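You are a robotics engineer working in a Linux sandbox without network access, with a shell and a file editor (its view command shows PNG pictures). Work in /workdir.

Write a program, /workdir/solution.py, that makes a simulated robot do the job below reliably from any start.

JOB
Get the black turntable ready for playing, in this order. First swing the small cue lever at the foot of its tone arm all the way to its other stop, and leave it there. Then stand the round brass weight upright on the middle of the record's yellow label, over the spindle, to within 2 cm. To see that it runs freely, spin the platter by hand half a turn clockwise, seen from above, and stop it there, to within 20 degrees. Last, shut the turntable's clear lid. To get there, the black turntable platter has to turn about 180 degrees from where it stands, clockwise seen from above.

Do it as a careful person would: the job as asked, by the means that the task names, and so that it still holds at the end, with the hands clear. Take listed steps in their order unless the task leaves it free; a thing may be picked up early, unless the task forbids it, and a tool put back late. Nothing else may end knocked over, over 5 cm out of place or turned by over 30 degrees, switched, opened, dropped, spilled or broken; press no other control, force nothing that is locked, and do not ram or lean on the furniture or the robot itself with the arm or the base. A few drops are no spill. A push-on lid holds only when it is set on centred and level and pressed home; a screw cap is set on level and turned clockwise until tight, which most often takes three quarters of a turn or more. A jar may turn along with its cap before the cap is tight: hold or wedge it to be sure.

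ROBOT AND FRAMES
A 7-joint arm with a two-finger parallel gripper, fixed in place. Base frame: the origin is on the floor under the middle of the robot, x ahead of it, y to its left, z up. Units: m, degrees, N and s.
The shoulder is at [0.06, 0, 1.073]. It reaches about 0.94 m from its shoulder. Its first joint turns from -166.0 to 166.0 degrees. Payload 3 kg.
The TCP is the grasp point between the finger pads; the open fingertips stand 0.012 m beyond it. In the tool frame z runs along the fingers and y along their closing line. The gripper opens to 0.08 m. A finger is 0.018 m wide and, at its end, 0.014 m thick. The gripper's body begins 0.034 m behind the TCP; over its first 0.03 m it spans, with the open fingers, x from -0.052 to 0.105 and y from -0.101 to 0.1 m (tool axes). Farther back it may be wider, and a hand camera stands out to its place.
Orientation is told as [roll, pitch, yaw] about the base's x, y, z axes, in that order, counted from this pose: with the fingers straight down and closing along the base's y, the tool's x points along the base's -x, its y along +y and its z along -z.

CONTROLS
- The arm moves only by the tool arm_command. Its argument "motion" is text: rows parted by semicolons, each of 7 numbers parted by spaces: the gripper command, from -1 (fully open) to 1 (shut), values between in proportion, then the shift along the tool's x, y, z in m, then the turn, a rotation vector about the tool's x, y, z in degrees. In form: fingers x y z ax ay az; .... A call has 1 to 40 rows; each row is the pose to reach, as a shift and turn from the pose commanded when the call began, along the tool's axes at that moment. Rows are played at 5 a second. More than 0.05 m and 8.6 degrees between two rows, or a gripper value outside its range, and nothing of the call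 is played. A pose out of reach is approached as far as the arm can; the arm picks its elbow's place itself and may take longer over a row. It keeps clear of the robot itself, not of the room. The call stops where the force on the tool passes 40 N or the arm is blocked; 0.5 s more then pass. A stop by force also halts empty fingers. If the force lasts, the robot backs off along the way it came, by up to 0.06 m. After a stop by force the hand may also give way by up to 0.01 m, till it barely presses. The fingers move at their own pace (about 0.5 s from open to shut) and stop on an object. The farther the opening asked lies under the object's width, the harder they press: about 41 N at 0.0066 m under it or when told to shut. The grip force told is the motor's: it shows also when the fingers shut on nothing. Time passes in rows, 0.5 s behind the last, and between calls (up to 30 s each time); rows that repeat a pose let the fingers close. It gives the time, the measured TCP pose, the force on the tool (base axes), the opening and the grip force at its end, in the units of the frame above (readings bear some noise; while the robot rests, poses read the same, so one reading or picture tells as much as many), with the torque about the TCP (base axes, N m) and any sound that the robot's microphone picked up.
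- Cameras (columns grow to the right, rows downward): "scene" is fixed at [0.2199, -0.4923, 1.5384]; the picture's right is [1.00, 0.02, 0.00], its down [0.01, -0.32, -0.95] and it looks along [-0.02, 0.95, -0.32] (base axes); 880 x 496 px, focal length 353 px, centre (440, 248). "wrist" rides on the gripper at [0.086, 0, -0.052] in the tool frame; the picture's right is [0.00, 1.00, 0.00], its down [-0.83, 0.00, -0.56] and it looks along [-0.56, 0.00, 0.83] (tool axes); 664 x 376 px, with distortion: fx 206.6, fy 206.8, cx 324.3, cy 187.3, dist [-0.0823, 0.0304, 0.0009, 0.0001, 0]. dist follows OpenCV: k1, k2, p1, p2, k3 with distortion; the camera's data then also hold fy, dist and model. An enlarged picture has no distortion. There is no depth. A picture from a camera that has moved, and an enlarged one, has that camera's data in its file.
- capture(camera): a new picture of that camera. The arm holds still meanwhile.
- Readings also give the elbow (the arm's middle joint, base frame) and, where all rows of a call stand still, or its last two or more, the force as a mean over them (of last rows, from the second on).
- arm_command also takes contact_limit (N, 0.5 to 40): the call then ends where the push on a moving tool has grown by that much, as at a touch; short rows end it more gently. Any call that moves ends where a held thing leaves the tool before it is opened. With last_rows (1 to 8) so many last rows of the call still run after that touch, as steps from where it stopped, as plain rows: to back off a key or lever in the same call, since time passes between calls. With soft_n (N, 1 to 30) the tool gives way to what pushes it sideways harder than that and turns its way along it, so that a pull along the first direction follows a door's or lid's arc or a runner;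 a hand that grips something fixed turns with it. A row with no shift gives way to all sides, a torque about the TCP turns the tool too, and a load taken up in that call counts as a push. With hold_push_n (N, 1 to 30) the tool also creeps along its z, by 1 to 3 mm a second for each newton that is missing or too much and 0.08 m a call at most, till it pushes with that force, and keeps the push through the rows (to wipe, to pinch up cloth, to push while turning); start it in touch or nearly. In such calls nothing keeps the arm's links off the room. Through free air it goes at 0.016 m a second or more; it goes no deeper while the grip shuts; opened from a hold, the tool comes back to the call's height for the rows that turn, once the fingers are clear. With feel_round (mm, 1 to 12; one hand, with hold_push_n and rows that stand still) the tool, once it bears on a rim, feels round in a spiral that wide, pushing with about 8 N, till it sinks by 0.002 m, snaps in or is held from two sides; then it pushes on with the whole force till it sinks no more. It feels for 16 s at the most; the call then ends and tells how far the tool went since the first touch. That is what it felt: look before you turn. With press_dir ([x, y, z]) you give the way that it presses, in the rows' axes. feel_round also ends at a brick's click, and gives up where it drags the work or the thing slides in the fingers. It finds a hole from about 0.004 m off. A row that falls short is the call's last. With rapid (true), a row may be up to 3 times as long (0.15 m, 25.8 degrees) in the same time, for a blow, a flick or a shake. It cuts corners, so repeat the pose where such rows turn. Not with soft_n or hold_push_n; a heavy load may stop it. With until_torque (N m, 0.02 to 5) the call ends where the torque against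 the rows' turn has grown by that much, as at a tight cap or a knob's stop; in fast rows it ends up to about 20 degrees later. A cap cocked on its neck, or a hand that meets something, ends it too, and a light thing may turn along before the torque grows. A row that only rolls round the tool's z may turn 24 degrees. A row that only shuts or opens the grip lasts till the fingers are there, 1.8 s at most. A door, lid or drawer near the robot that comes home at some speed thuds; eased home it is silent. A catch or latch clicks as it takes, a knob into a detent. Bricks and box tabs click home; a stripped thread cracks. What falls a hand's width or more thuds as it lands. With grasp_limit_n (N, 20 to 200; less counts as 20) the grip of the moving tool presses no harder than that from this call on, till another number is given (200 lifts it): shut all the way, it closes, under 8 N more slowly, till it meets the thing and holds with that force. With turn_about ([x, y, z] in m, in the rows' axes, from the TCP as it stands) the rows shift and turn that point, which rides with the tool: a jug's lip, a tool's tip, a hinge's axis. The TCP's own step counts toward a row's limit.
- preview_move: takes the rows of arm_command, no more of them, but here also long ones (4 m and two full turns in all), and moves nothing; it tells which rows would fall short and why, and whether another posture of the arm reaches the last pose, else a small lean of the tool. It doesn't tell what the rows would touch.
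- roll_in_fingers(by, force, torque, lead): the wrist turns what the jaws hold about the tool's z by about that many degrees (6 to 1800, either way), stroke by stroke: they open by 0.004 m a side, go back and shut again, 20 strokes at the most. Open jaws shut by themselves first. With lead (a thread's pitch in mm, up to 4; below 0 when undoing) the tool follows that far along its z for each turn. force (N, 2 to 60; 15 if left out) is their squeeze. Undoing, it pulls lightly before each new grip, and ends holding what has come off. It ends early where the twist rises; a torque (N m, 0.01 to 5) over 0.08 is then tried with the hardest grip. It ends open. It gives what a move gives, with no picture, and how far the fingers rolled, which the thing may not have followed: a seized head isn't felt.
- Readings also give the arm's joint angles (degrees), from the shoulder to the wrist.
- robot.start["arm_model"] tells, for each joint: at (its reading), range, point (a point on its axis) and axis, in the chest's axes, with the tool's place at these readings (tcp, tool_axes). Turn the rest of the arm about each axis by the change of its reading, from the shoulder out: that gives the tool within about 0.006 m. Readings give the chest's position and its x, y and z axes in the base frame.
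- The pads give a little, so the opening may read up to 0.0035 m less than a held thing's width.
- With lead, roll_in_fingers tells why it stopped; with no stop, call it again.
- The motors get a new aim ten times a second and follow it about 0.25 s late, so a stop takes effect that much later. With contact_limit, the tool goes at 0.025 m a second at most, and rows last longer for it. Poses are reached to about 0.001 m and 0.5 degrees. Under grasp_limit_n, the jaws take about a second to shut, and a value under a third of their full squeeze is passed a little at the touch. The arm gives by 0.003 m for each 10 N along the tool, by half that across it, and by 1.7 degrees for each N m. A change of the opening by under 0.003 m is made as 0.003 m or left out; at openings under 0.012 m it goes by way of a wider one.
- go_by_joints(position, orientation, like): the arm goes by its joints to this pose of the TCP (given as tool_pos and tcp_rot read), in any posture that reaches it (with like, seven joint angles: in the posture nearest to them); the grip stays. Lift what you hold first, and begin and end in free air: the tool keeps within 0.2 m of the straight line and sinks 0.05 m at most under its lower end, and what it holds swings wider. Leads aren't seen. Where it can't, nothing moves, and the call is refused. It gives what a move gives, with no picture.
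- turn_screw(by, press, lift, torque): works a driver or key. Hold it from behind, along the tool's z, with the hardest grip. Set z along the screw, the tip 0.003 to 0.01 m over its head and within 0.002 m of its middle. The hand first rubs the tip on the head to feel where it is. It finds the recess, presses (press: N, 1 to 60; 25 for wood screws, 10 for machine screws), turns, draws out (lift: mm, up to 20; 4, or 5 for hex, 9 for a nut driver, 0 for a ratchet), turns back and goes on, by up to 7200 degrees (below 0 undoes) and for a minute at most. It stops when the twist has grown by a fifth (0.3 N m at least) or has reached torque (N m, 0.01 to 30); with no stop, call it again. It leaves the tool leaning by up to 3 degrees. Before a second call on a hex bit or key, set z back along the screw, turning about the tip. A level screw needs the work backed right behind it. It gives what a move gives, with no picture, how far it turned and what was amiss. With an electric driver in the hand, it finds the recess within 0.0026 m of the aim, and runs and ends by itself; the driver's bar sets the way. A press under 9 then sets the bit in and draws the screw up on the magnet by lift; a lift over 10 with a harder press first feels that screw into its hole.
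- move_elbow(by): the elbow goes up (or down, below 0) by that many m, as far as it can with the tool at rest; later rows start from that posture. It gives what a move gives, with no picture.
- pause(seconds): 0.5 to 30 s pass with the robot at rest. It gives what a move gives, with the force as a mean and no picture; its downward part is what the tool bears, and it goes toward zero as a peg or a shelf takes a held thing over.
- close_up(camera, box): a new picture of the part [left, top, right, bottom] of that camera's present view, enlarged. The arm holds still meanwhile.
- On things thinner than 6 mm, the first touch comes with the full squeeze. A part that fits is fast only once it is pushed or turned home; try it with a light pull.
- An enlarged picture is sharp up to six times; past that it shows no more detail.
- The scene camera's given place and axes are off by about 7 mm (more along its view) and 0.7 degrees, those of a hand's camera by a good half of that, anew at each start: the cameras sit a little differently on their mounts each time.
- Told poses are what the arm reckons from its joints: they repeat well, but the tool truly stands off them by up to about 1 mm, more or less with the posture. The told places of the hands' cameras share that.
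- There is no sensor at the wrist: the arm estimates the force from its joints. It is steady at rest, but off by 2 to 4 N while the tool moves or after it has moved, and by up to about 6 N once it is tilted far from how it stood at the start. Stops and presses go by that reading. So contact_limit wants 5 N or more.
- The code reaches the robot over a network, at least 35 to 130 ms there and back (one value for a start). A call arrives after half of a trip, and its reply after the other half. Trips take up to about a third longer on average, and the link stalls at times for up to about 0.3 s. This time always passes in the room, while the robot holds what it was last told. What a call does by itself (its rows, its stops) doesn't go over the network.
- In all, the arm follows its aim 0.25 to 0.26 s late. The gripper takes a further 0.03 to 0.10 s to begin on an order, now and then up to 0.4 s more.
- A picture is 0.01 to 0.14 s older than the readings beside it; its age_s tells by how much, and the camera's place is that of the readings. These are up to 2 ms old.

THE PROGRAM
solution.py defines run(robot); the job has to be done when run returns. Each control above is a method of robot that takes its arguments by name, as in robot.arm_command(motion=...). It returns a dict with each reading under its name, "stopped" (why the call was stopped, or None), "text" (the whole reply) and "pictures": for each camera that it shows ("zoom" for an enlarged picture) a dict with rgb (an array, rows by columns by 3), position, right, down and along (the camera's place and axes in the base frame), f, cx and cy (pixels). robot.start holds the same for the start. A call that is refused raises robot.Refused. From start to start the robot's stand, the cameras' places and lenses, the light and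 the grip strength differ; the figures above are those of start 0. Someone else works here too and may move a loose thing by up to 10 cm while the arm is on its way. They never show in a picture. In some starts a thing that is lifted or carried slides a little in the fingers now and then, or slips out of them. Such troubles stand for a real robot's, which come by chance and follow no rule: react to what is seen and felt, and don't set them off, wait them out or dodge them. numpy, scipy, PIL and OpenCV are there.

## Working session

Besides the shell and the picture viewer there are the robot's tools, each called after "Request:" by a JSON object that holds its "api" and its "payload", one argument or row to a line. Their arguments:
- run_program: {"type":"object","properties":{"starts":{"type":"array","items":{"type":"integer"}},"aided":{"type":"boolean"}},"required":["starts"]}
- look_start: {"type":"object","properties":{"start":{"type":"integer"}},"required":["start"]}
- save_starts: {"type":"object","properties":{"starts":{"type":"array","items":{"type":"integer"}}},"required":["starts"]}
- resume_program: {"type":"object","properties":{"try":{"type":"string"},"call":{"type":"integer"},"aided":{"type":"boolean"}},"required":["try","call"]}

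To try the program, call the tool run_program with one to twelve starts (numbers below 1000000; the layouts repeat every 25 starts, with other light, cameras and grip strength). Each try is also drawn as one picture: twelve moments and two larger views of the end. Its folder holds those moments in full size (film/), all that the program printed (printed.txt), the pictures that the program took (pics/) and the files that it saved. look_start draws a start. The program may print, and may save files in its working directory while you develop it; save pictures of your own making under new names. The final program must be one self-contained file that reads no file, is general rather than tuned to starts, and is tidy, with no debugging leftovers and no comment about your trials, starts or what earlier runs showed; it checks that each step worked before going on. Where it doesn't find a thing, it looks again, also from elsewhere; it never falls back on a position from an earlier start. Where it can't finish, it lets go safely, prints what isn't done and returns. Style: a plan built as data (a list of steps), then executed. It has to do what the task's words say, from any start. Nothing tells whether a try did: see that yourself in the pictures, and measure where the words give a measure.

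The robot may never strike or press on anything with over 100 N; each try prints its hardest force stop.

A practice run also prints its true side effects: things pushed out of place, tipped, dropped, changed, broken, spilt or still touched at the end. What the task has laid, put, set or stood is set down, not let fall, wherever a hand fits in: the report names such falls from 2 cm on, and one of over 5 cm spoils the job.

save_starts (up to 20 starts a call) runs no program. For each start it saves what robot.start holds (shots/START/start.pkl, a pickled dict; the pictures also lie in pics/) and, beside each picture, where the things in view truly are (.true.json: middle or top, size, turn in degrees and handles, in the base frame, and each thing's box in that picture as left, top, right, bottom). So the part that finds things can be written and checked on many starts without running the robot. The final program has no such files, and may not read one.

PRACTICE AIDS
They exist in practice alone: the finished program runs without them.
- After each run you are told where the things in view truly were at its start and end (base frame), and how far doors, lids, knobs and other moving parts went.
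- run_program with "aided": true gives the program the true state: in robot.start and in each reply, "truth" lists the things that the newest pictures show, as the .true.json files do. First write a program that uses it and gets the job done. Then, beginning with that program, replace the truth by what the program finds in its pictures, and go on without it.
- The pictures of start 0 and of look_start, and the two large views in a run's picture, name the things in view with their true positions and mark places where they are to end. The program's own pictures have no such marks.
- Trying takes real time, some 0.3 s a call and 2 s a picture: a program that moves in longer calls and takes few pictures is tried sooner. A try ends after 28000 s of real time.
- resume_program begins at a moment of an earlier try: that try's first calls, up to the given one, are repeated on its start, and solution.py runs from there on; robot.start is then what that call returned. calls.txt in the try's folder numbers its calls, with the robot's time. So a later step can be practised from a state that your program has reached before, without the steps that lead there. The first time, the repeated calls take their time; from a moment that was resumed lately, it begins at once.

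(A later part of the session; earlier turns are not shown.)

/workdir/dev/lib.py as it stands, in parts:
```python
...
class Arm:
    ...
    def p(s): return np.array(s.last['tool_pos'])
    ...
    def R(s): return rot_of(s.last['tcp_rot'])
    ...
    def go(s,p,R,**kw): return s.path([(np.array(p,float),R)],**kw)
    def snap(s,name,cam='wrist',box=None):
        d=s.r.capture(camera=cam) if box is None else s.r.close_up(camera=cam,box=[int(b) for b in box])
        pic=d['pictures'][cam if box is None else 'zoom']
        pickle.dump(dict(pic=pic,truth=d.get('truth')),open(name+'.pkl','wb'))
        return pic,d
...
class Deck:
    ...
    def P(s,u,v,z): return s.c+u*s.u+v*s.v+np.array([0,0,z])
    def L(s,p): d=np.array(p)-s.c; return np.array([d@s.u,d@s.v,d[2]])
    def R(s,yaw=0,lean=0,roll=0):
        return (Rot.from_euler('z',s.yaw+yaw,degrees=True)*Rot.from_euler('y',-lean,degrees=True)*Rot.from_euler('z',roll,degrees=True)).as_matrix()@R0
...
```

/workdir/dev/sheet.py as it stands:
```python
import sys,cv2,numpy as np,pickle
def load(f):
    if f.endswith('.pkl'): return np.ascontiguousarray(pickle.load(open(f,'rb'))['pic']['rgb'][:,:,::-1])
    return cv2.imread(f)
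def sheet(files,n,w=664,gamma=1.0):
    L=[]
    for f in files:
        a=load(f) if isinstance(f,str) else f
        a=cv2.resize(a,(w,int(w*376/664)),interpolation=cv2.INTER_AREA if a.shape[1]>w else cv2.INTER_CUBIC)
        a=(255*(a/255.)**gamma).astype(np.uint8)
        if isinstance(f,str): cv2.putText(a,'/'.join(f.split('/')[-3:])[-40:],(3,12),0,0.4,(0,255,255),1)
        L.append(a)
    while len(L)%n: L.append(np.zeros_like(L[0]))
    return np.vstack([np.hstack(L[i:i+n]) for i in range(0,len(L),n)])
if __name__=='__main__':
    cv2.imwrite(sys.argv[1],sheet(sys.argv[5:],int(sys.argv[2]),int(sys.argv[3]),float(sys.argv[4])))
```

View /tmp/a.png

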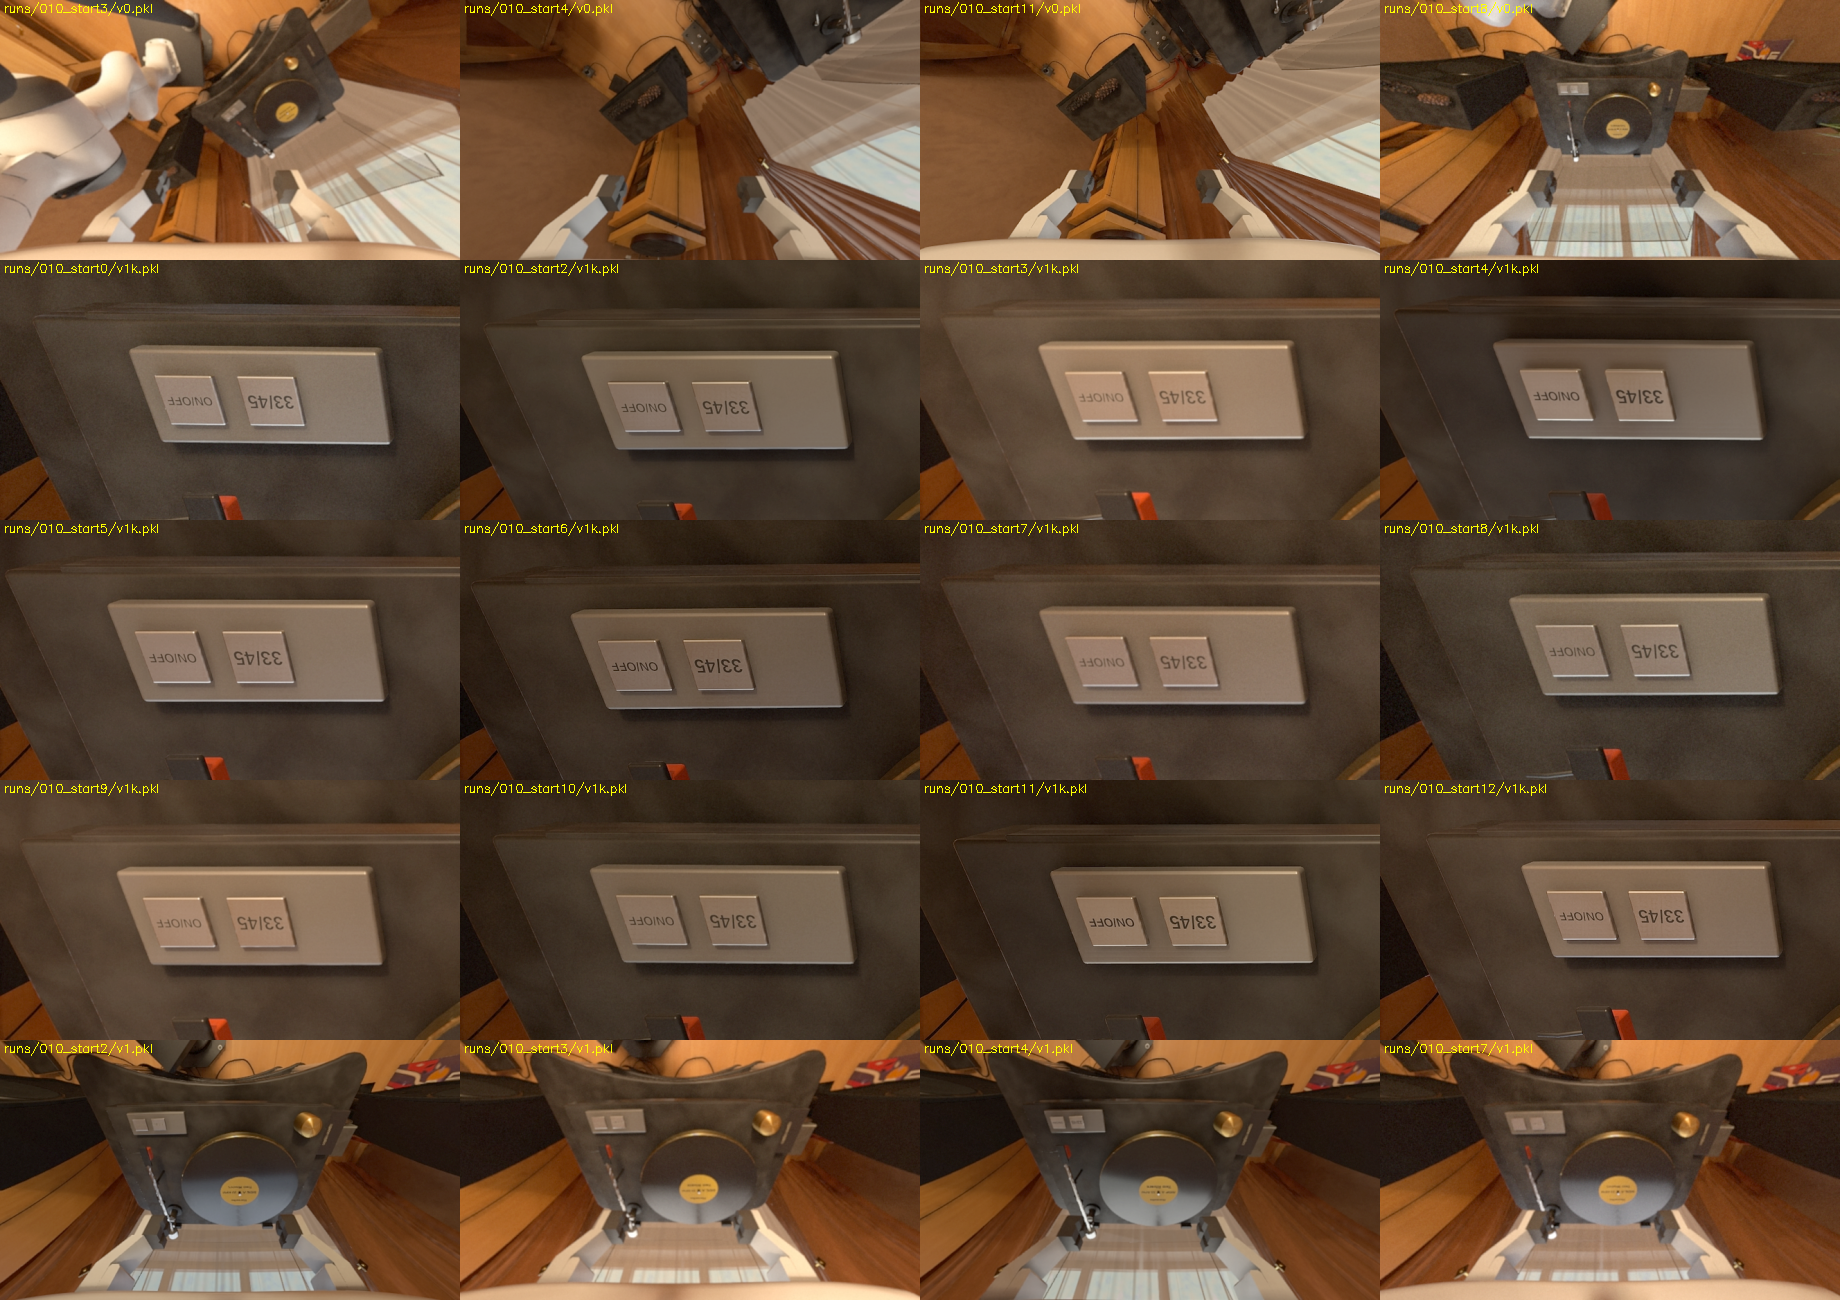

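```bash
cd /workdir && for s in 3 4 11 0; do echo == $s; head -3 runs/010_start$s/printed.txt | cut -c1-520; done; python - <<'E'
import pickle,numpy as np
for s in range(30):
    d=pickle.load(open(f'shots/{s}/start.pkl','rb'))
    print(s,d['tool_pos'],d['tcp_rot'],d['joint angles'],d['chest position'],np.round(d['pictures']['scene']['position'],2))
d=pickle.load(open(f'shots/0/start.pkl','rb'))
print(d.keys()); print(d['arm_model'])
E
```

```text
== 3
survey t 0.8 p [-0.019, 0.3347, 1.5286] [0.0, 0.0, 0.0] F [-0.5, -0.2, -0.2] M [0.16, 0.08, 0.16] w 0.08 0.0 q [101.8, -3.6, 1.3, 45.2, 0.1, 138.3, 103.2] stop stopped in row 2: the arm was blocked (arm near the robot's body); the commanded pose is now the measured one {"joints allow a turn about the tool's z of": [10.0, -30.0], 'stops so far': 1, 'stopped in row 2': "the arm was blocked (arm near the robot's body); the commanded pose is now the measured one"}
over t 4.4 p [0.1108, 0.4838, 1.2191] [-0.1, 0.1, 44.9] F [0.2, 0.5, -0.9] M [-0.06, 0.19, 0.11] w 0.08 0.1 q [129.3, -17.9, -38.8, 111.4, -11.1, 83.0, 48.4] stop None {"joints allow a turn about the tool's z of": [70.0, -270.0], 'stops so far': 1}
cal t 6.6 p [0.1657, 0.6113, 1.1191] [0.0, 0.1, 0.2] F [-0.4, -1.3, -0.2] M [0.34, 0.09, -0.04] w 0.08 0.1 q [123.3, 15.9, -48.6, 96.8, 12.5, 72.9, 71.8] stop None {"joints allow a turn about the tool's z of": [50.0, -280.0], 'stops so far': 1}
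== 4
survey t 1.6 p [0.5725, 0.0117, 1.4474] [0.0, -0.2, 0.0] F [-0.9, 0.4, -0.1] M [-0.12, -0.1, 0.0] w 0.0799 0.0 q [1.6, 20.1, -0.6, 29.3, 0.3, 130.4, 1.2] stop None {'out of reach, approached as far as the arm can': 'row 4 (row 4: the arm is stretched; short by 0.015 m and 0.0 degrees)', "joints allow a turn about the tool's z of": [120.0, -210.0]}
over t 6.0 p [0.1452, 0.3778, 1.2204] [0.2, 0.0, 45.0] F [-0.6, 0.3, -0.3] M [-0.06, -0.06, 0.1] w 0.0799 0.1 q [29.0, -39.9, 34.2, 126.0, 21.3, 88.7, 11.1] stop None {"joints allow a turn about the tool's z of": [60.0, -280.0]}
cal t 8.2 p [0.2027, 0.5047, 1.1201] [0.0, 0.0, -0.1] F [-1.7, -1.1, -1.0] M [0.0, -0.19, 0.11] w 0.0799 0.0 q [4.5, -14.9, 64.7, 117.7, 14.4, 69.4, 63.4] stop None {"joints allow a turn about the tool's z of": [60.0, -280.0]}
== 11
survey t 1.8 p [0.5691, 0.0576, 1.4469] [0.0, -0.1, 0.0] F [-0.3, 0.0, 0.6] M [-0.07, 0.03, 0.03] w 0.0801 0.0 q [5.7, 22.8, 1.7, 24.3, -0.9, 132.8, 6.7] stop None {'out of reach, approached as far as the arm can': 'row 4 (row 4: the arm is stretched; short by 0.014 m and 0.0 degrees)', "joints allow a turn about the tool's z of": [110.0, -220.0]}
over t 6.5 p [0.1092, 0.4123, 1.2207] [0.1, 0.2, 45.0] F [-0.2, -0.1, 0.4] M [0.14, -0.07, 0.16] w 0.0801 0.0 q [31.5, -35.5, 38.2, 122.0, 21.2, 87.6, 18.1] stop None {"joints allow a turn about the tool's z of": [50.0, -250.0]}
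cal t 8.9 p [0.167, 0.5403, 1.1205] [0.1, 0.1, 0.0] F [0.4, -1.4, 0.4] M [0.18, 0.12, -0.14] w 0.0801 0.0 q [5.6, -4.4, 71.5, 112.7, 4.6, 68.7, 75.4] stop None {"joints allow a turn about the tool's z of": [60.0, -280.0]}
== 0
survey t 3.7 p [0.0464, 0.4059, 1.4699] [-0.2, 0.0, 45.1] F [1.1, -0.6, 0.3] M [0.12, 0.12, -0.01] w 0.0801 0.0 q [88.0, -6.9, 3.3, 63.5, 0.3, 123.6, 46.5] stop None {"joints allow a turn about the tool's z of": [30.0, -250.0]}
over t 6.3 p [0.1095, 0.4841, 1.2201] [0.0, -0.1, 45.0] F [0.1, -0.4, 0.4] M [-0.03, 0.03, 0.01] w 0.0801 0.0 q [84.7, -13.5, -0.5, 111.6, -0.2, 81.9, 39.2] stop None {"joints allow a turn about the tool's z of": [80.0, -250.0]}
cal t 8.8 p [0.1668, 0.6111, 1.1196] [0.2, 0.3, -0.2] F [-1.1, -0.9, 1.3] M [0.21, -0.16, 0.11] w 0.0801 0.1 q [80.3, 11.0, -0.3, 97.1, 0.4, 71.8, 80.0] stop None {"joints allow a turn about the tool's z of": [40.0, -290.0]}
0 [0.2818, 0.1825, 1.529] [0.0, 0.0, 0.0] [37.1, -15.3, 1.4, 58.5, 0.5, 136.8, 38.9] [-0.0001, -0.0001, 1.0731] [ 0.22 -0.49  1.54]
1 [0.2017, 0.2687, 1.5285] [0.0, 0.0, -0.1] [49.3, -12.5, 8.5, 55.6, 2.7, 136.9, 59.7] [0.0002, -0.0, 1.0729] [ 0.4  -0.49  1.7 ]
2 [0.3001, 0.151, 1.529] [0.0, 0.0, 0.0] [32.3, -15.9, -0.1, 59.1, 0.0, 136.8, 32.2] [0.0, 0.0, 1.073] [ 0.4  -0.49  1.54]
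3 [-0.0191, 0.3354, 1.5285] [-0.1, 0.0, 0.0] [102.2, -3.2, 1.0, 44.6, 0.1, 138.7, 103.2] [-0.0, -0.0001, 1.0732] [ 0.4  -0.64  1.7 ]
4 [0.5726, 0.012, 1.3063] [0.0, 0.0, 0.0] [1.9, -5.8, -0.5, 90.5, 0.0, 95.3, 1.4] [0.0001, -0.0, 1.0729] [ 0.4  -0.49  1.54]
5 [0.1134, 0.3164, 1.5287] [0.0, 0.0, -0.1] [67.0, -9.1, 9.8, 51.7, 2.3, 137.2, 78.5] [-0.0001, -0.0, 1.0729] [ 0.4  -0.64  1.7 ]
6 [0.3047, 0.1416, 1.5285] [0.0, 0.2, 0.0] [23.4, -16.0, 3.9, 59.1, 1.7, 137.0, 28.4] [-0.0001, -0.0001, 1.073] [ 0.4  -0.49  1.54]
7 [0.0778, 0.3353, 1.5243] [-0.7, 0.7, -0.8] [63.8, -6.7, 18.1, 49.5, 4.0, 137.6, 85.4] [0.0001, 0.0001, 1.073] [ 0.4  -0.64  1.54]
8 [0.2659, 0.2054, 1.5288] [0.0, 0.0, 0.0] [30.8, -14.9, 8.6, 57.8, 3.3, 136.8, 41.5] [0.0002, -0.0, 1.073] [ 0.4  -0.49  1.54]
9 [0.1705, 0.2896, 1.5292] [0.1, 0.0, -0.1] [59.9, -11.2, 6.3, 54.1, 1.8, 136.9, 67.5] [-0.0003, 0.0, 1.0731] [ 0.4  -0.64  1.7 ]
10 [0.0183, 0.3355, 1.5291] [0.0, 0.1, 0.0] [69.5, -5.5, 22.9, 46.8, 3.3, 138.1, 94.7] [0.0, 0.0, 1.0728] [ 0.39 -0.49  1.54]
11 [0.5698, 0.0578, 1.3063] [0.0, 0.0, 0.0] [4.9, -5.8, 1.4, 90.5, 0.2, 95.3, 6.3] [-0.0, -0.0, 1.0729] [ 0.4  -0.64  1.7 ]
12 [0.2267, 0.2485, 1.529] [0.1, 0.1, -0.2] [39.4, -13.5, 10.6, 56.3, 3.8, 136.9, 52.7] [0.0002, 0.0001, 1.0729] [ 0.22 -0.49  1.54]
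13 [-0.0204, 0.3356, 1.5288] [0.0, 0.0, 0.0] [105.0, -3.0, -1.3, 44.2, 0.0, 138.7, 103.6] [-0.0, 0.0001, 1.073] [ 0.4  -0.49  1.54]
14 [0.0484, 0.3318, 1.5288] [0.0, 0.1, 0.0] [66.7, -6.8, 20.0, 48.5, 3.6, 137.9, 89.3] [0.0, 0.0002, 1.0729] [ 0.4  -0.64  1.7 ]
15 [0.2798, 0.1853, 1.529] [0.0, 0.0, 0.0] [33.0, -15.3, 4.3, 58.4, 1.7, 136.8, 38.4] [-0.0001, -0.0001, 1.073] [ 0.39 -0.64  1.54]
16 [0.0573, 0.3307, 1.529] [0.0, 0.0, -0.1] [58.7, -7.5, 24.6, 48.9, 4.7, 137.8, 86.8] [-0.0001, 0.0001, 1.0731] [ 0.4  -0.49  1.7 ]
17 [0.1693, 0.2906, 1.5292] [0.0, 0.0, 0.0] [54.1, -11.3, 10.4, 54.0, 3.0, 137.0, 66.6] [-0.0001, 0.0, 1.073] [ 0.39 -0.64  1.7 ]
18 [0.2325, 0.2425, 1.5291] [0.0, 0.0, 0.0] [38.3, -13.8, 10.3, 56.6, 3.6, 136.9, 51.0] [-0.0, 0.0, 1.0729] [ 0.4  -0.49  1.7 ]
19 [0.2822, 0.1822, 1.5288] [0.0, 0.0, 0.0] [26.6, -15.5, 7.6, 58.5, 3.0, 136.8, 36.1] [0.0, 0.0001, 1.0728] [ 0.4  -0.49  1.54]
20 [0.1282, 0.3099, 1.5293] [-0.1, -0.1, 0.0] [78.7, -9.4, -0.8, 52.1, -0.3, 137.4, 77.7] [-0.0, 0.0001, 1.0731] [ 0.4  -0.49  1.54]
21 [0.5698, 0.0577, 1.3064] [0.0, 0.0, 0.0] [4.9, -5.8, 1.4, 90.5, 0.2, 95.3, 6.3] [-0.0, 0.0, 1.0731] [ 0.39 -0.49  1.54]
22 [-0.0078, 0.3359, 1.5285] [-0.1, -0.1, 0.2] [77.1, -4.0, 21.2, 45.3, 2.1, 138.5, 99.6] [-0.0001, 0.0001, 1.0729] [ 0.4  -0.64  1.7 ]
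23 [0.1344, 0.3078, 1.5291] [0.0, 0.0, 0.0] [63.2, -9.9, 9.5, 52.6, 2.4, 137.2, 74.3] [0.0, 0.0001, 1.0729] [ 0.4  -0.49  1.54]
24 [0.1676, 0.2914, 1.5287] [0.0, 0.0, 0.0] [63.3, -11.0, 4.5, 54.0, 1.2, 137.0, 68.6] [0.0, 0.0001, 1.073] [ 0.4  -0.49  1.7 ]
25 [0.1626, 0.2937, 1.5291] [0.1, 0.1, -0.1] [60.6, -11.0, 7.0, 53.9, 2.1, 137.0, 69.0] [-0.0002, -0.0, 1.0731] [ 0.4  -0.64  1.54]
26 [-0.0129, 0.3359, 1.5288] [0.0, 0.0, 0.0] [85.6, -3.5, 14.7, 44.8, 1.4, 138.6, 101.3] [0.0001, -0.0, 1.073] [ 0.4  -0.49  1.54]
27 [0.1581, 0.2964, 1.5289] [-0.1, 0.1, -0.3] [65.7, -10.5, 4.2, 53.4, 1.2, 137.2, 71.0] [0.0001, -0.0001, 1.073] [ 0.39 -0.49  1.7 ]
28 [0.0151, 0.3357, 1.5291] [0.0, 0.1, 0.0] [69.6, -5.3, 23.3, 46.7, 3.3, 138.2, 95.3] [0.0001, 0.0, 1.0731] [ 0.4  -0.64  1.7 ]
29 [0.3036, 0.1432, 1.5295] [0.0, -0.1, 0.1] [25.6, -16.0, 2.9, 59.1, 1.2, 136.9, 29.1] [-0.0001, 0.0001, 1.0728] [ 0.4  -0.49  1.54]
dict_keys(['stopped', 'text', 't', 'tool_pos', 'tcp_rot', 'force', 'moment', 'gripper_width', 'grip_force', 'joint angles', 'elbow', 'chest position', 'chest axes', 'pictures', 'arm_model'])
{'at': [37.08, -15.28, 1.43, 58.48, 0.54, 136.77, 38.88], 'range': [[-164.0, 164.0], [-99.0, 99.0], [-164.0, 164.0], [6.0, 174.0], [-164.0, 164.0], [-33.0, 179.0], [-209.0, 119.0]], 'point': [[0.06, 0.0, 0.0], [0.06, 0.0, 0.0], [-0.0064, -0.0502, 0.3048], [0.0558, -0.0006, 0.3266], [0.2132, 0.1272, 0.6629], [0.2132, 0.1272, 0.6629], [0.2817, 0.1825, 0.556]], 'axis': [[0.0, 0.0, 1.0], [-0.6029, 0.7978, 0.0], [-0.2102, -0.1589, 0.9647], [-0.622, 0.783, -0.0066], [0.5331, 0.4295, 0.7289], [-0.6274, 0.7787, -0.0001], [0.0004, 0.0002, -1.0]], 'slides': [False, False, False, False, False, False, False], 'tcp': [0.2818, 0.1825, 0.456], 'tool_axes': [[-1.0, 0.0005, -0.0004], [0.0005, 1.0, 0.0002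], [0.0004, 0.0002, -1.0]]}
```

```bash
cd /workdir && ls runs/010_start2 runs/010_start3 runs/010_start11 | tr '\n' ' '; python dev/sheet.py /tmp/a.png 4 460 0.7 runs/010_start0/{w0,w1_0,w1z_0,w2z_0,h0_0,h0z_0,h2z_0,h3z_0,r0,r0z,r1z,r3z}.pkl runs/010_start4/{w1z_0,w2z_0,h2z_0,r0z}.pkl runs/010_start9/{w1z_0,w2z_0,h2z_0,r0z}.pkl runs/010_start2/{w1_0,w1z_0,w1z_1,r0}.pkl
```

```text
runs/010_start11: c0.pkl c0z.pkl c1.pkl c1z.pkl c2.pkl c2z.pkl c3.pkl c3z.pkl calls.txt end.pkl film film.png h0_1.pkl h0z_1.pkl h1_1.pkl h2_1.pkl h2z_1.pkl h3_1.pkl h3z_1.pkl h4_1.pkl l0.pkl l0z.pkl l1.pkl l1z.pkl l2.pkl l2z.pkl l3.pkl l3z.pkl pics printed.txt r0.pkl r0z.pkl r1.pkl r1z.pkl r2.pkl r2z.pkl r3.pkl r3z.pkl solution.py v0.pkl v1.pkl v1k.pkl v1z.pkl w0.pkl w1_0.pkl w1_1.pkl w1z_0.pkl w1z_1.pkl w2_1.pkl w2z_1.pkl  runs/010_start2: c0.pkl c0z.pkl c1.pkl c1z.pkl c2.pkl c2z.pkl c3.pkl c3z.pkl calls.txt end.pkl film film.png h0_1.pkl h0z_1.pkl h1_1.pkl h2_1.pkl h2z_1.pkl h3_1.pkl h3z_1.pkl h4_1.pkl l0.pkl l0z.pkl l1.pkl l1z.pkl l2.pkl l2z.pkl l3.pkl l3z.pkl pics printed.txt r0.pkl r0z.pkl r1.pkl r1z.pkl r2.pkl r2z.pkl r3.pkl r3z.pkl solution.py v0.pkl v1.pkl v1k.pkl v1z.pkl w0.pkl w1_0.pkl w1_1.pkl w1z_0.pkl w1z_1.pkl w2_1.pkl w2z_1.pkl  runs/010_start3: c0.pkl c0z.pkl c1.pkl c1z.pkl c2.pkl c2z.pkl c3.pkl c3z.pkl calls.txt end.pkl film film.png h0_0.pkl h0_1.pkl h0z_0.pkl h0z_1.pkl h1_0.pkl h1_1.pkl h2_1.pkl h2z_1.pkl h3_1.pkl h3z_1.pkl h4_1.pkl l0.pkl l0z.pkl l1.pkl l1z.pkl l2.pkl l2z.pkl l3.pkl l3z.pkl pics printed.txt r0.pkl r0z.pkl r1.pkl r1z.pkl r2.pkl r2z.pkl r3.pkl r3z.pkl solution.py v0.pkl v1.pkl v1k.pkl v1z.pkl w0.pkl w1_0.pkl w1_1.pkl w1z_0.pkl w1z_1.pkl w2_0.pkl w2_1.pkl w2z_0.pkl w2z_1.pkl 
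```

View /tmp/a.png

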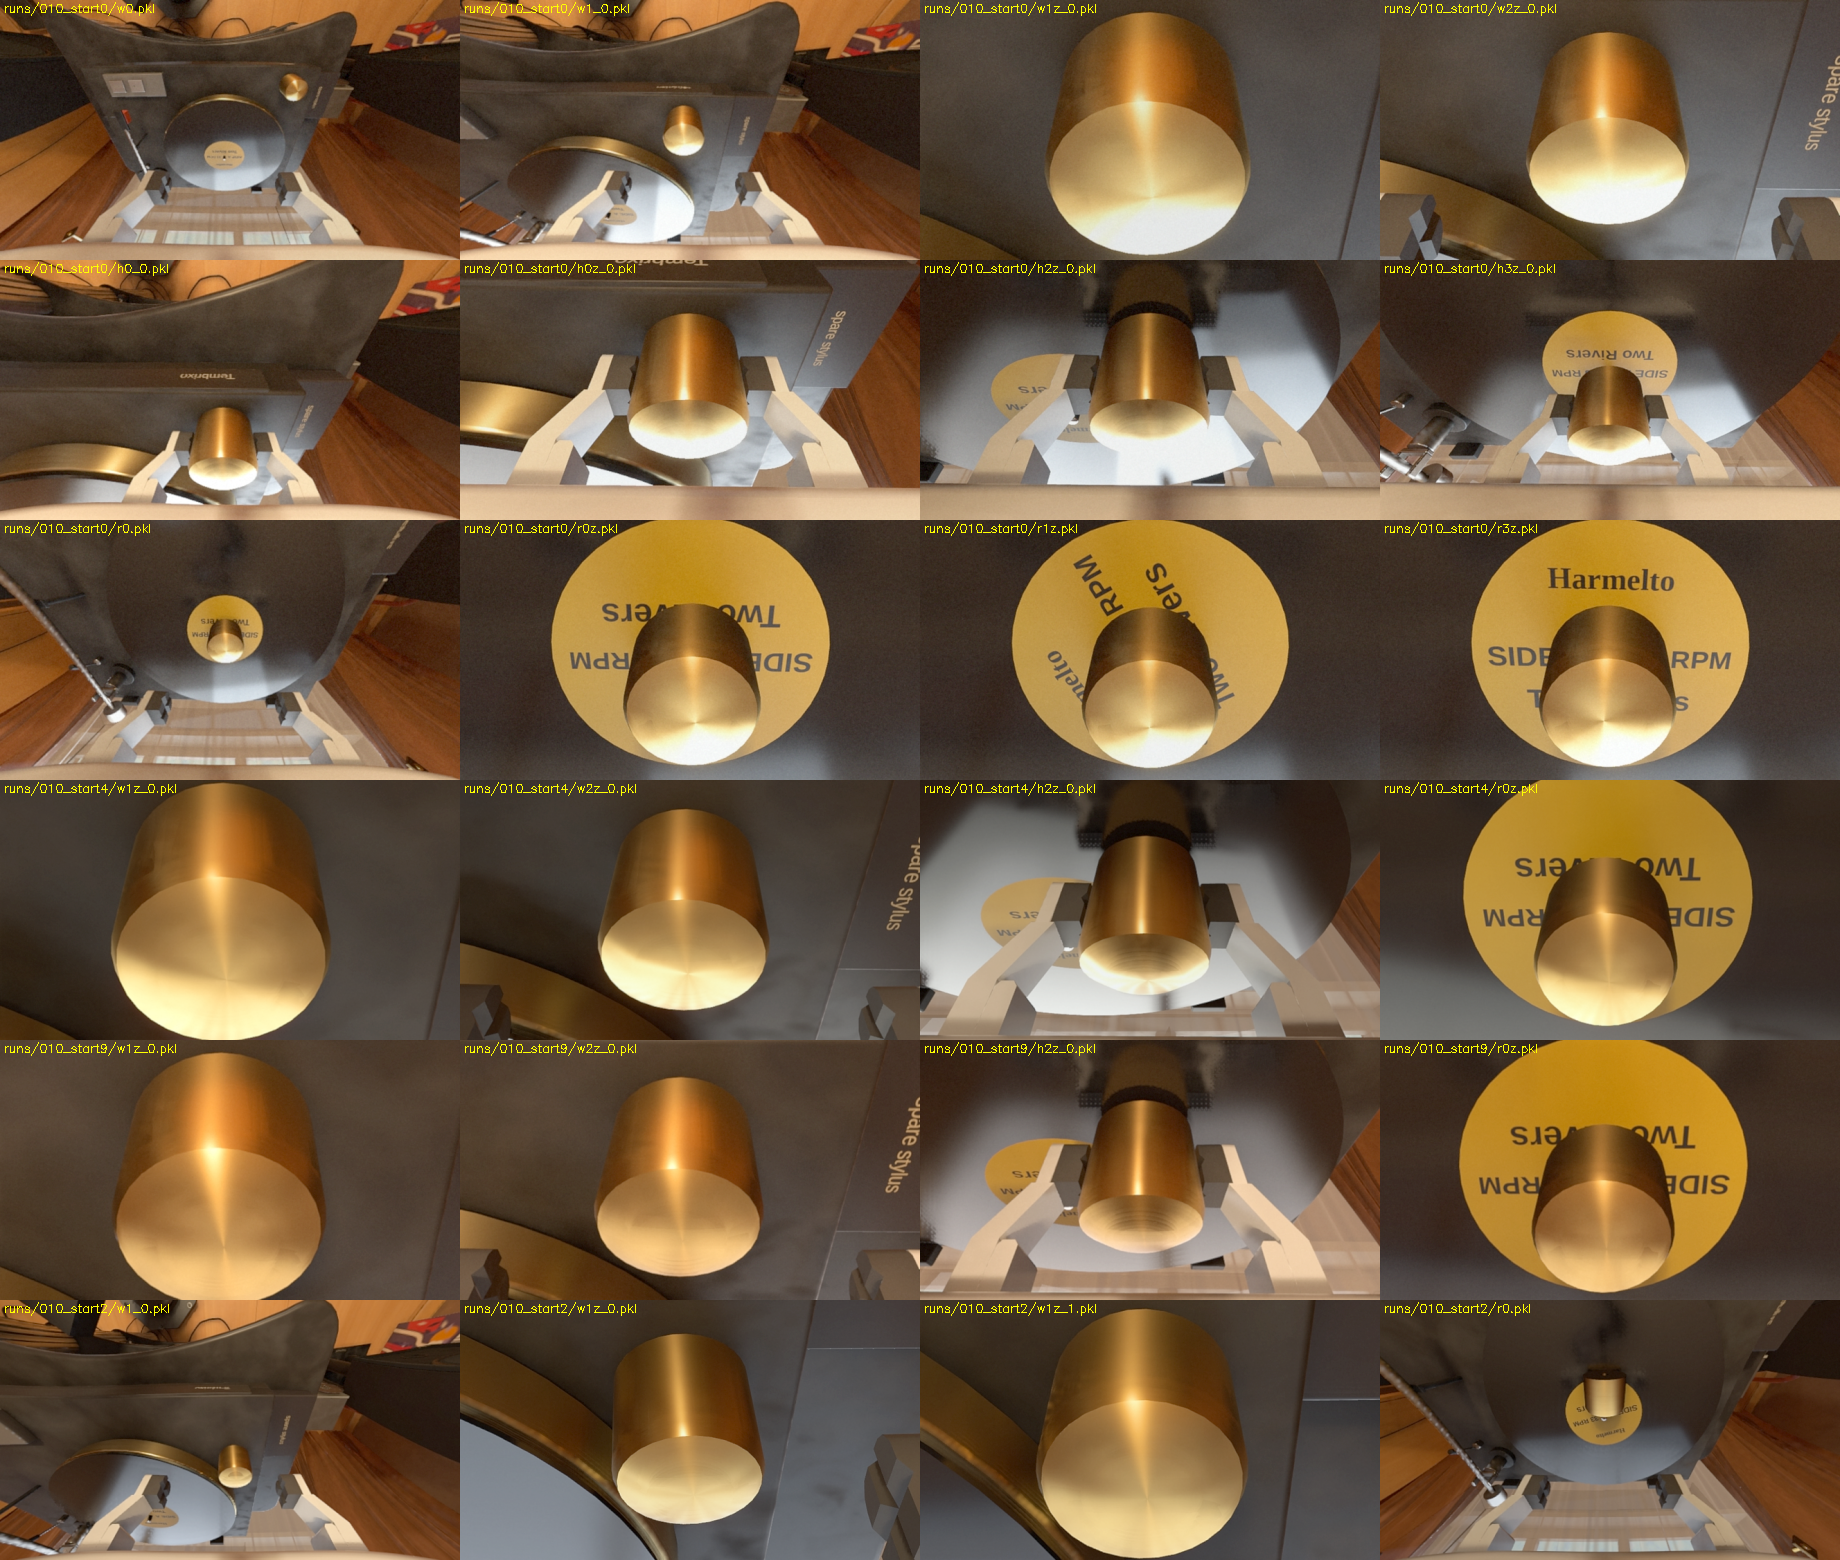

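```bash
cd /workdir && python dev/sheet.py /tmp/a.png 2 800 0.55 runs/010_start2/{r0z,r1z,r2z,r3z}.pkl; for s in 0 4 9 5 6 7 8 10 12 3 11; do echo == $s; grep "T brass" runs/010_start$s/printed.txt | sed -e 's/  T brass weight//' -e "s/'centre': //" | tr '\n' ' ' | sed -e "s/'yaw': [-0-9.]*, //g" -e "s/'tilt'//g" | cut -c1-420; echo; done
```

```text
== 0
 {[-0.015, 0.602, 0.986], : 0}  {[-0.015, 0.602, 0.986], : 0}  {[-0.015, 0.602, 0.986], : 0}  {[-0.015, 0.602, 0.986], : 0}  {[-0.015, 0.601, 1.022], : 0}  {[0.127, 0.622, 1.021], : 0}  {[0.202, 0.632, 1.033], : 0}  {[0.202, 0.633, 1.016], : 0}  {[0.202, 0.633, 1.016], : 0}  {[0.202, 0.633, 1.016], : 0}  {[0.203, 0.632, 1.016], : 0}  {[0.203, 0.632, 1.016], : 0} 

== 4
 {[0.021, 0.496, 0.986], : 0}  {[0.021, 0.496, 0.986], : 0}  {[0.021, 0.496, 0.986], : 0}  {[0.021, 0.496, 0.986], : 0}  {[0.02, 0.496, 1.023], : 0}  {[0.164, 0.515, 1.022], : 0}  {[0.237, 0.526, 1.033], : 0}  {[0.238, 0.526, 1.016], : 0}  {[0.238, 0.526, 1.016], : 0}  {[0.238, 0.526, 1.016], : 0}  {[0.237, 0.526, 1.016], : 0}  {[0.237, 0.526, 1.016], : 0} 

== 9
 {[-0.015, 0.602, 0.986], : 0}  {[-0.015, 0.602, 0.986], : 0}  {[-0.015, 0.602, 0.986], : 0}  {[-0.015, 0.601, 0.986], : 0}  {[-0.015, 0.601, 1.022], : 0}  {[0.128, 0.622, 1.022], : 0}  {[0.203, 0.632, 1.032], : 0}  {[0.202, 0.632, 1.016], : 0}  {[0.202, 0.632, 1.016], : 0}  {[0.202, 0.633, 1.016], : 0}  {[0.203, 0.633, 1.016], : 0}  {[0.203, 0.632, 1.016], : 0} 

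== 5
 {[-0.015, 0.531, 0.986], : 0}  {[-0.015, 0.531, 0.986], : 0}  {[-0.015, 0.531, 0.986], : 0}  {[-0.015, 0.531, 0.986], : 0}  {[-0.015, 0.532, 1.022], : 0}  {[0.128, 0.552, 1.022], : 0}  {[0.202, 0.561, 1.033], : 0}  {[0.202, 0.562, 1.016], : 0}  {[0.202, 0.562, 1.016], : 0}  {[0.203, 0.562, 1.016], : 0}  {[0.203, 0.561, 1.016], : 0}  {[0.202, 0.561, 1.016], : 0} 

== 6
 {[-0.015, 0.602, 0.986], : 0}  {[-0.015, 0.602, 0.986], : 0}  {[-0.015, 0.602, 0.986], : 0}  {[-0.015, 0.602, 0.986], : 0}  {[-0.016, 0.603, 1.022], : 0}  {[0.127, 0.622, 1.022], : 0}  {[0.202, 0.634, 1.032], : 0}  {[0.202, 0.633, 1.024], : 0}  {[0.202, 0.632, 1.016], : 0}  {[0.202, 0.632, 1.016], : 0}  {[0.202, 0.633, 1.016], : 0}  {[0.203, 0.633, 1.016], : 0} 

== 7
 {[0.021, 0.496, 0.986], : 0}  {[0.054, 0.45, 0.986], : 0}  {[0.054, 0.45, 0.986], : 0}  {[0.054, 0.45, 0.986], : 0}  {[0.054, 0.45, 0.986], : 0}  {[0.053, 0.45, 1.021], : 0}  {[0.169, 0.497, 1.021], : 1}  {[0.238, 0.526, 1.032], : 0}  {[0.238, 0.526, 1.016], : 0}  {[0.238, 0.526, 1.016], : 0}  {[0.238, 0.526, 1.016], : 0}  {[0.238, 0.526, 1.016], : 0}  {[0.237, 0.526, 1.016], : 0} 

== 8
 {[-0.015, 0.531, 0.986], : 0}  {[-0.015, 0.531, 0.986], : 0}  {[-0.015, 0.531, 0.986], : 0}  {[-0.015, 0.531, 0.986], : 0}  {[-0.015, 0.531, 1.022], : 0}  {[0.128, 0.552, 1.021], : 0}  {[0.201, 0.562, 1.032], : 0}  {[0.202, 0.562, 1.016], : 0}  {[0.202, 0.562, 1.016], : 0}  {[0.202, 0.562, 1.016], : 0}  {[0.202, 0.561, 1.016], : 0}  {[0.202, 0.561, 1.016], : 0} 

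== 10
 {[0.021, 0.496, 0.986], : 0}  {[0.021, 0.496, 0.986], : 0}  {[0.021, 0.496, 0.986], : 0}  {[0.021, 0.495, 0.986], : 0}  {[0.021, 0.496, 1.021], : 0}  {[0.164, 0.516, 1.021], : 0}  {[0.239, 0.526, 1.032], : 0}  {[0.238, 0.526, 1.016], : 0}  {[0.238, 0.526, 1.016], : 0}  {[0.238, 0.526, 1.016], : 0}  {[0.238, 0.526, 1.016], : 0}  {[0.237, 0.526, 1.016], : 0} 

== 12
 {[-0.015, 0.602, 0.986], : 0}  {[-0.015, 0.602, 0.986], : 0}  {[-0.015, 0.602, 0.986], : 0}  {[-0.016, 0.602, 0.986], : 0}  {[-0.017, 0.603, 1.022], : 1}  {[0.127, 0.622, 1.022], : 1}  {[0.201, 0.633, 1.033], : 0}  {[0.201, 0.632, 1.016], : 0}  {[0.201, 0.632, 1.016], : 0}  {[0.202, 0.633, 1.016], : 0}  {[0.202, 0.633, 1.016], : 0}  {[0.203, 0.632, 1.016], : 0} 

== 3
 {[-0.015, 0.602, 0.986], : 0}  {[-0.015, 0.602, 0.986], : 0}  {[-0.015, 0.602, 0.986], : 0}  {[-0.015, 0.602, 0.986], : 0}  {[-0.018, 0.604, 0.986], : 0}  {[-0.018, 0.604, 0.986], : 0}  {[-0.018, 0.604, 0.986], : 0}  {[-0.018, 0.605, 0.986], : 0}  {[-0.018, 0.605, 1.022], : 0}  {[0.127, 0.624, 1.022], : 0}  {[0.202, 0.633, 1.032], : 0}  {[0.202, 0.633, 1.016], : 0}  {[0.202, 0.633, 1.016], : 0}  {[0.202, 0.633, 1.01

== 11
 {[-0.015, 0.531, 0.986], : 0}  {[0.028, 0.49, 0.986], : 0}  {[0.028, 0.49, 0.986], : 0}  {[0.028, 0.49, 0.986], : 0}  {[0.028, 0.49, 0.986], : 0}  {[0.028, 0.49, 1.022], : 0}  {[0.133, 0.534, 1.022], : 0}  {[0.202, 0.562, 1.033], : 0}  {[0.202, 0.562, 1.016], : 0}  {[0.202, 0.562, 1.016], : 0}  {[0.203, 0.562, 1.016], : 0}  {[0.203, 0.561, 1.016], : 0}  {[0.202, 0.561, 1.016], : 0} 
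```

View /tmp/a.png

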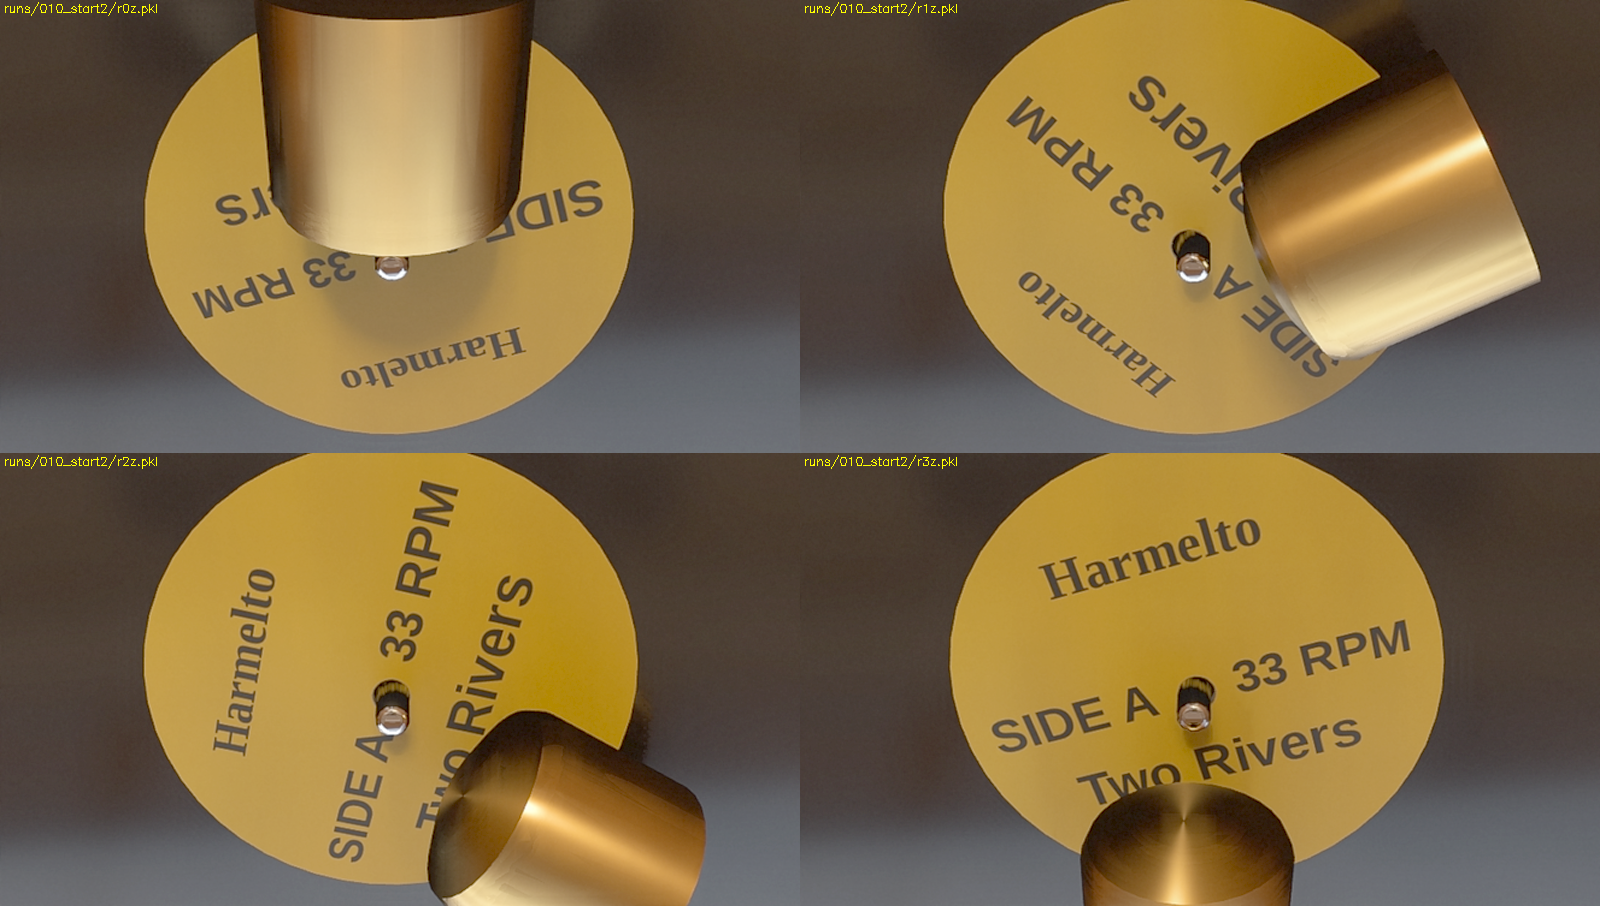

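```bash
cd /workdir && grep -n "" runs/010_start0/calls.txt | sed -n 38,62p | cut -c1-150; grep -E "^(set|open|carry)" runs/010_start6/printed.txt | cut -c1-330
cat > dev/e7.py <<'E'
def run(robot):
    a=Arm(robot); a.g=1; D=Deck((0.2022,0.6324)); R=D.R()
    a.rep=lambda tag: None
    def st(tag):
        d=a.last; print(tag,np.round(D.L(a.p)*1e3,1),'F',d['force'],'w',d['gripper_width'],'t',d['t'],str(d['stopped'])[:20],{k:v for k,v in d.items() if k not in ('t','tool_pos','tcp_rot','force','moment','gripper_width','grip_force','joint angles','stopped','text','pictures','elbow','chest position','chest axes','truth','arm_model','stops so far') and 'joints allow' not in k and 'stopped in' not in k})
    for off in [(0,0),(0.0015,0),(-0.0015,0),(0,0.0025),(0,-0.0025),(0.004,0),(-0.004,0.002)]:
        a.go(D.P(*off,1.032),R,hold=2); a.go(D.P(*off,1.031),R,hold=2); st('--at')
        a.go(D.P(*off,1.008),R,contact_limit=6,step=0.003); st('set')
        if a.p[2]>1.0195:
            a.last=robot.arm_command(motion='1 0 0 0 0 0 0; 1 0 0 0 0 0 0; 1 0 0 0 0 0 0',hold_push_n=8,feel_round=5); st('feel')
            if a.p[2]>1.0195: a.go(np.r_[a.p[:2],1.008],R,contact_limit=6,step=0.003); st('set2')
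        a.go(np.r_[a.p[:2],1.033],R,step=0.004)
    a.snap('end')
E
cat dev/lib.py dev/e7.py > solution.py
```

```text
38:38 42.3 s capture
39:39 42.4 s close_up
40:40 43.5 s arm_command
41:41 43.8 s capture
42:42 43.9 s close_up
43:43 46.3 s arm_command
44:44 47.8 s arm_command
45:45 47.9 s capture
46:46 48.1 s close_up
47:47 49.5 s arm_command
48:48 49.7 s capture
49:49 52.1 s arm_command
50:50 52.3 s capture
51:51 52.4 s close_up
52:52 54.5 s arm_command
53:53 55.6 s arm_command
54:54 56.6 s arm_command
55:55 56.7 s capture
56:56 56.9 s close_up
57:57 59.3 s arm_command
58:58 59.4 s capture
59:59 60.9 s arm_command
60:60 62.3 s arm_command
61:61 62.5 s capture
62:62 62.6 s close_up
carry t 49.7 p [0.1276, 0.6212, 1.0225] [0.0, 0.1, 45.1] F [2.0, -1.9, -4.9] M [-0.02, 0.14, 0.15] w 0.0429 28.7 q [48.5, 19.7, 39.2, 104.7, -14.1, 60.6, 47.8] stop None {"joints allow a turn about the tool's z of": [70.0, -280.0]}
carry t 51.8 p [0.2022, 0.6308, 1.0345] [0.0, 0.0, 44.6] F [2.0, -1.2, -4.3] M [0.0, 0.05, 0.0] w 0.0429 28.8 q [45.6, 22.7, 36.5, 98.3, -14.8, 63.9, 42.0] stop None {"joints allow a turn about the tool's z of": [80.0, -270.0]}
set t 56.3 p [0.2023, 0.6323, 1.0254] [0.0, 0.0, 45.1] F [2.2, -3.5, -4.9] M [0.11, 0.22, 0.05] w 0.0429 29.1 q [45.8, 23.5, 36.3, 98.6, -15.4, 63.0, 41.8] stop stopped in row 5: the force on the tool changed by as much as was asked; the commanded pose now lies on the row's line, as far along as the tool got {"joints allow a tur
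open t 57.5 p [0.2021, 0.6318, 1.0254] [0.0, -0.1, 44.7] F [2.0, -2.3, -0.3] M [0.07, 0.18, 0.11] w 0.08 0.0 q [45.8, 23.3, 36.2, 98.9, -15.3, 62.8, 42.2] stop None {'mean force': [2.25, -2.38, -1.19], "joints allow a turn about the tool's z of": [80.0, -270.0]}
```

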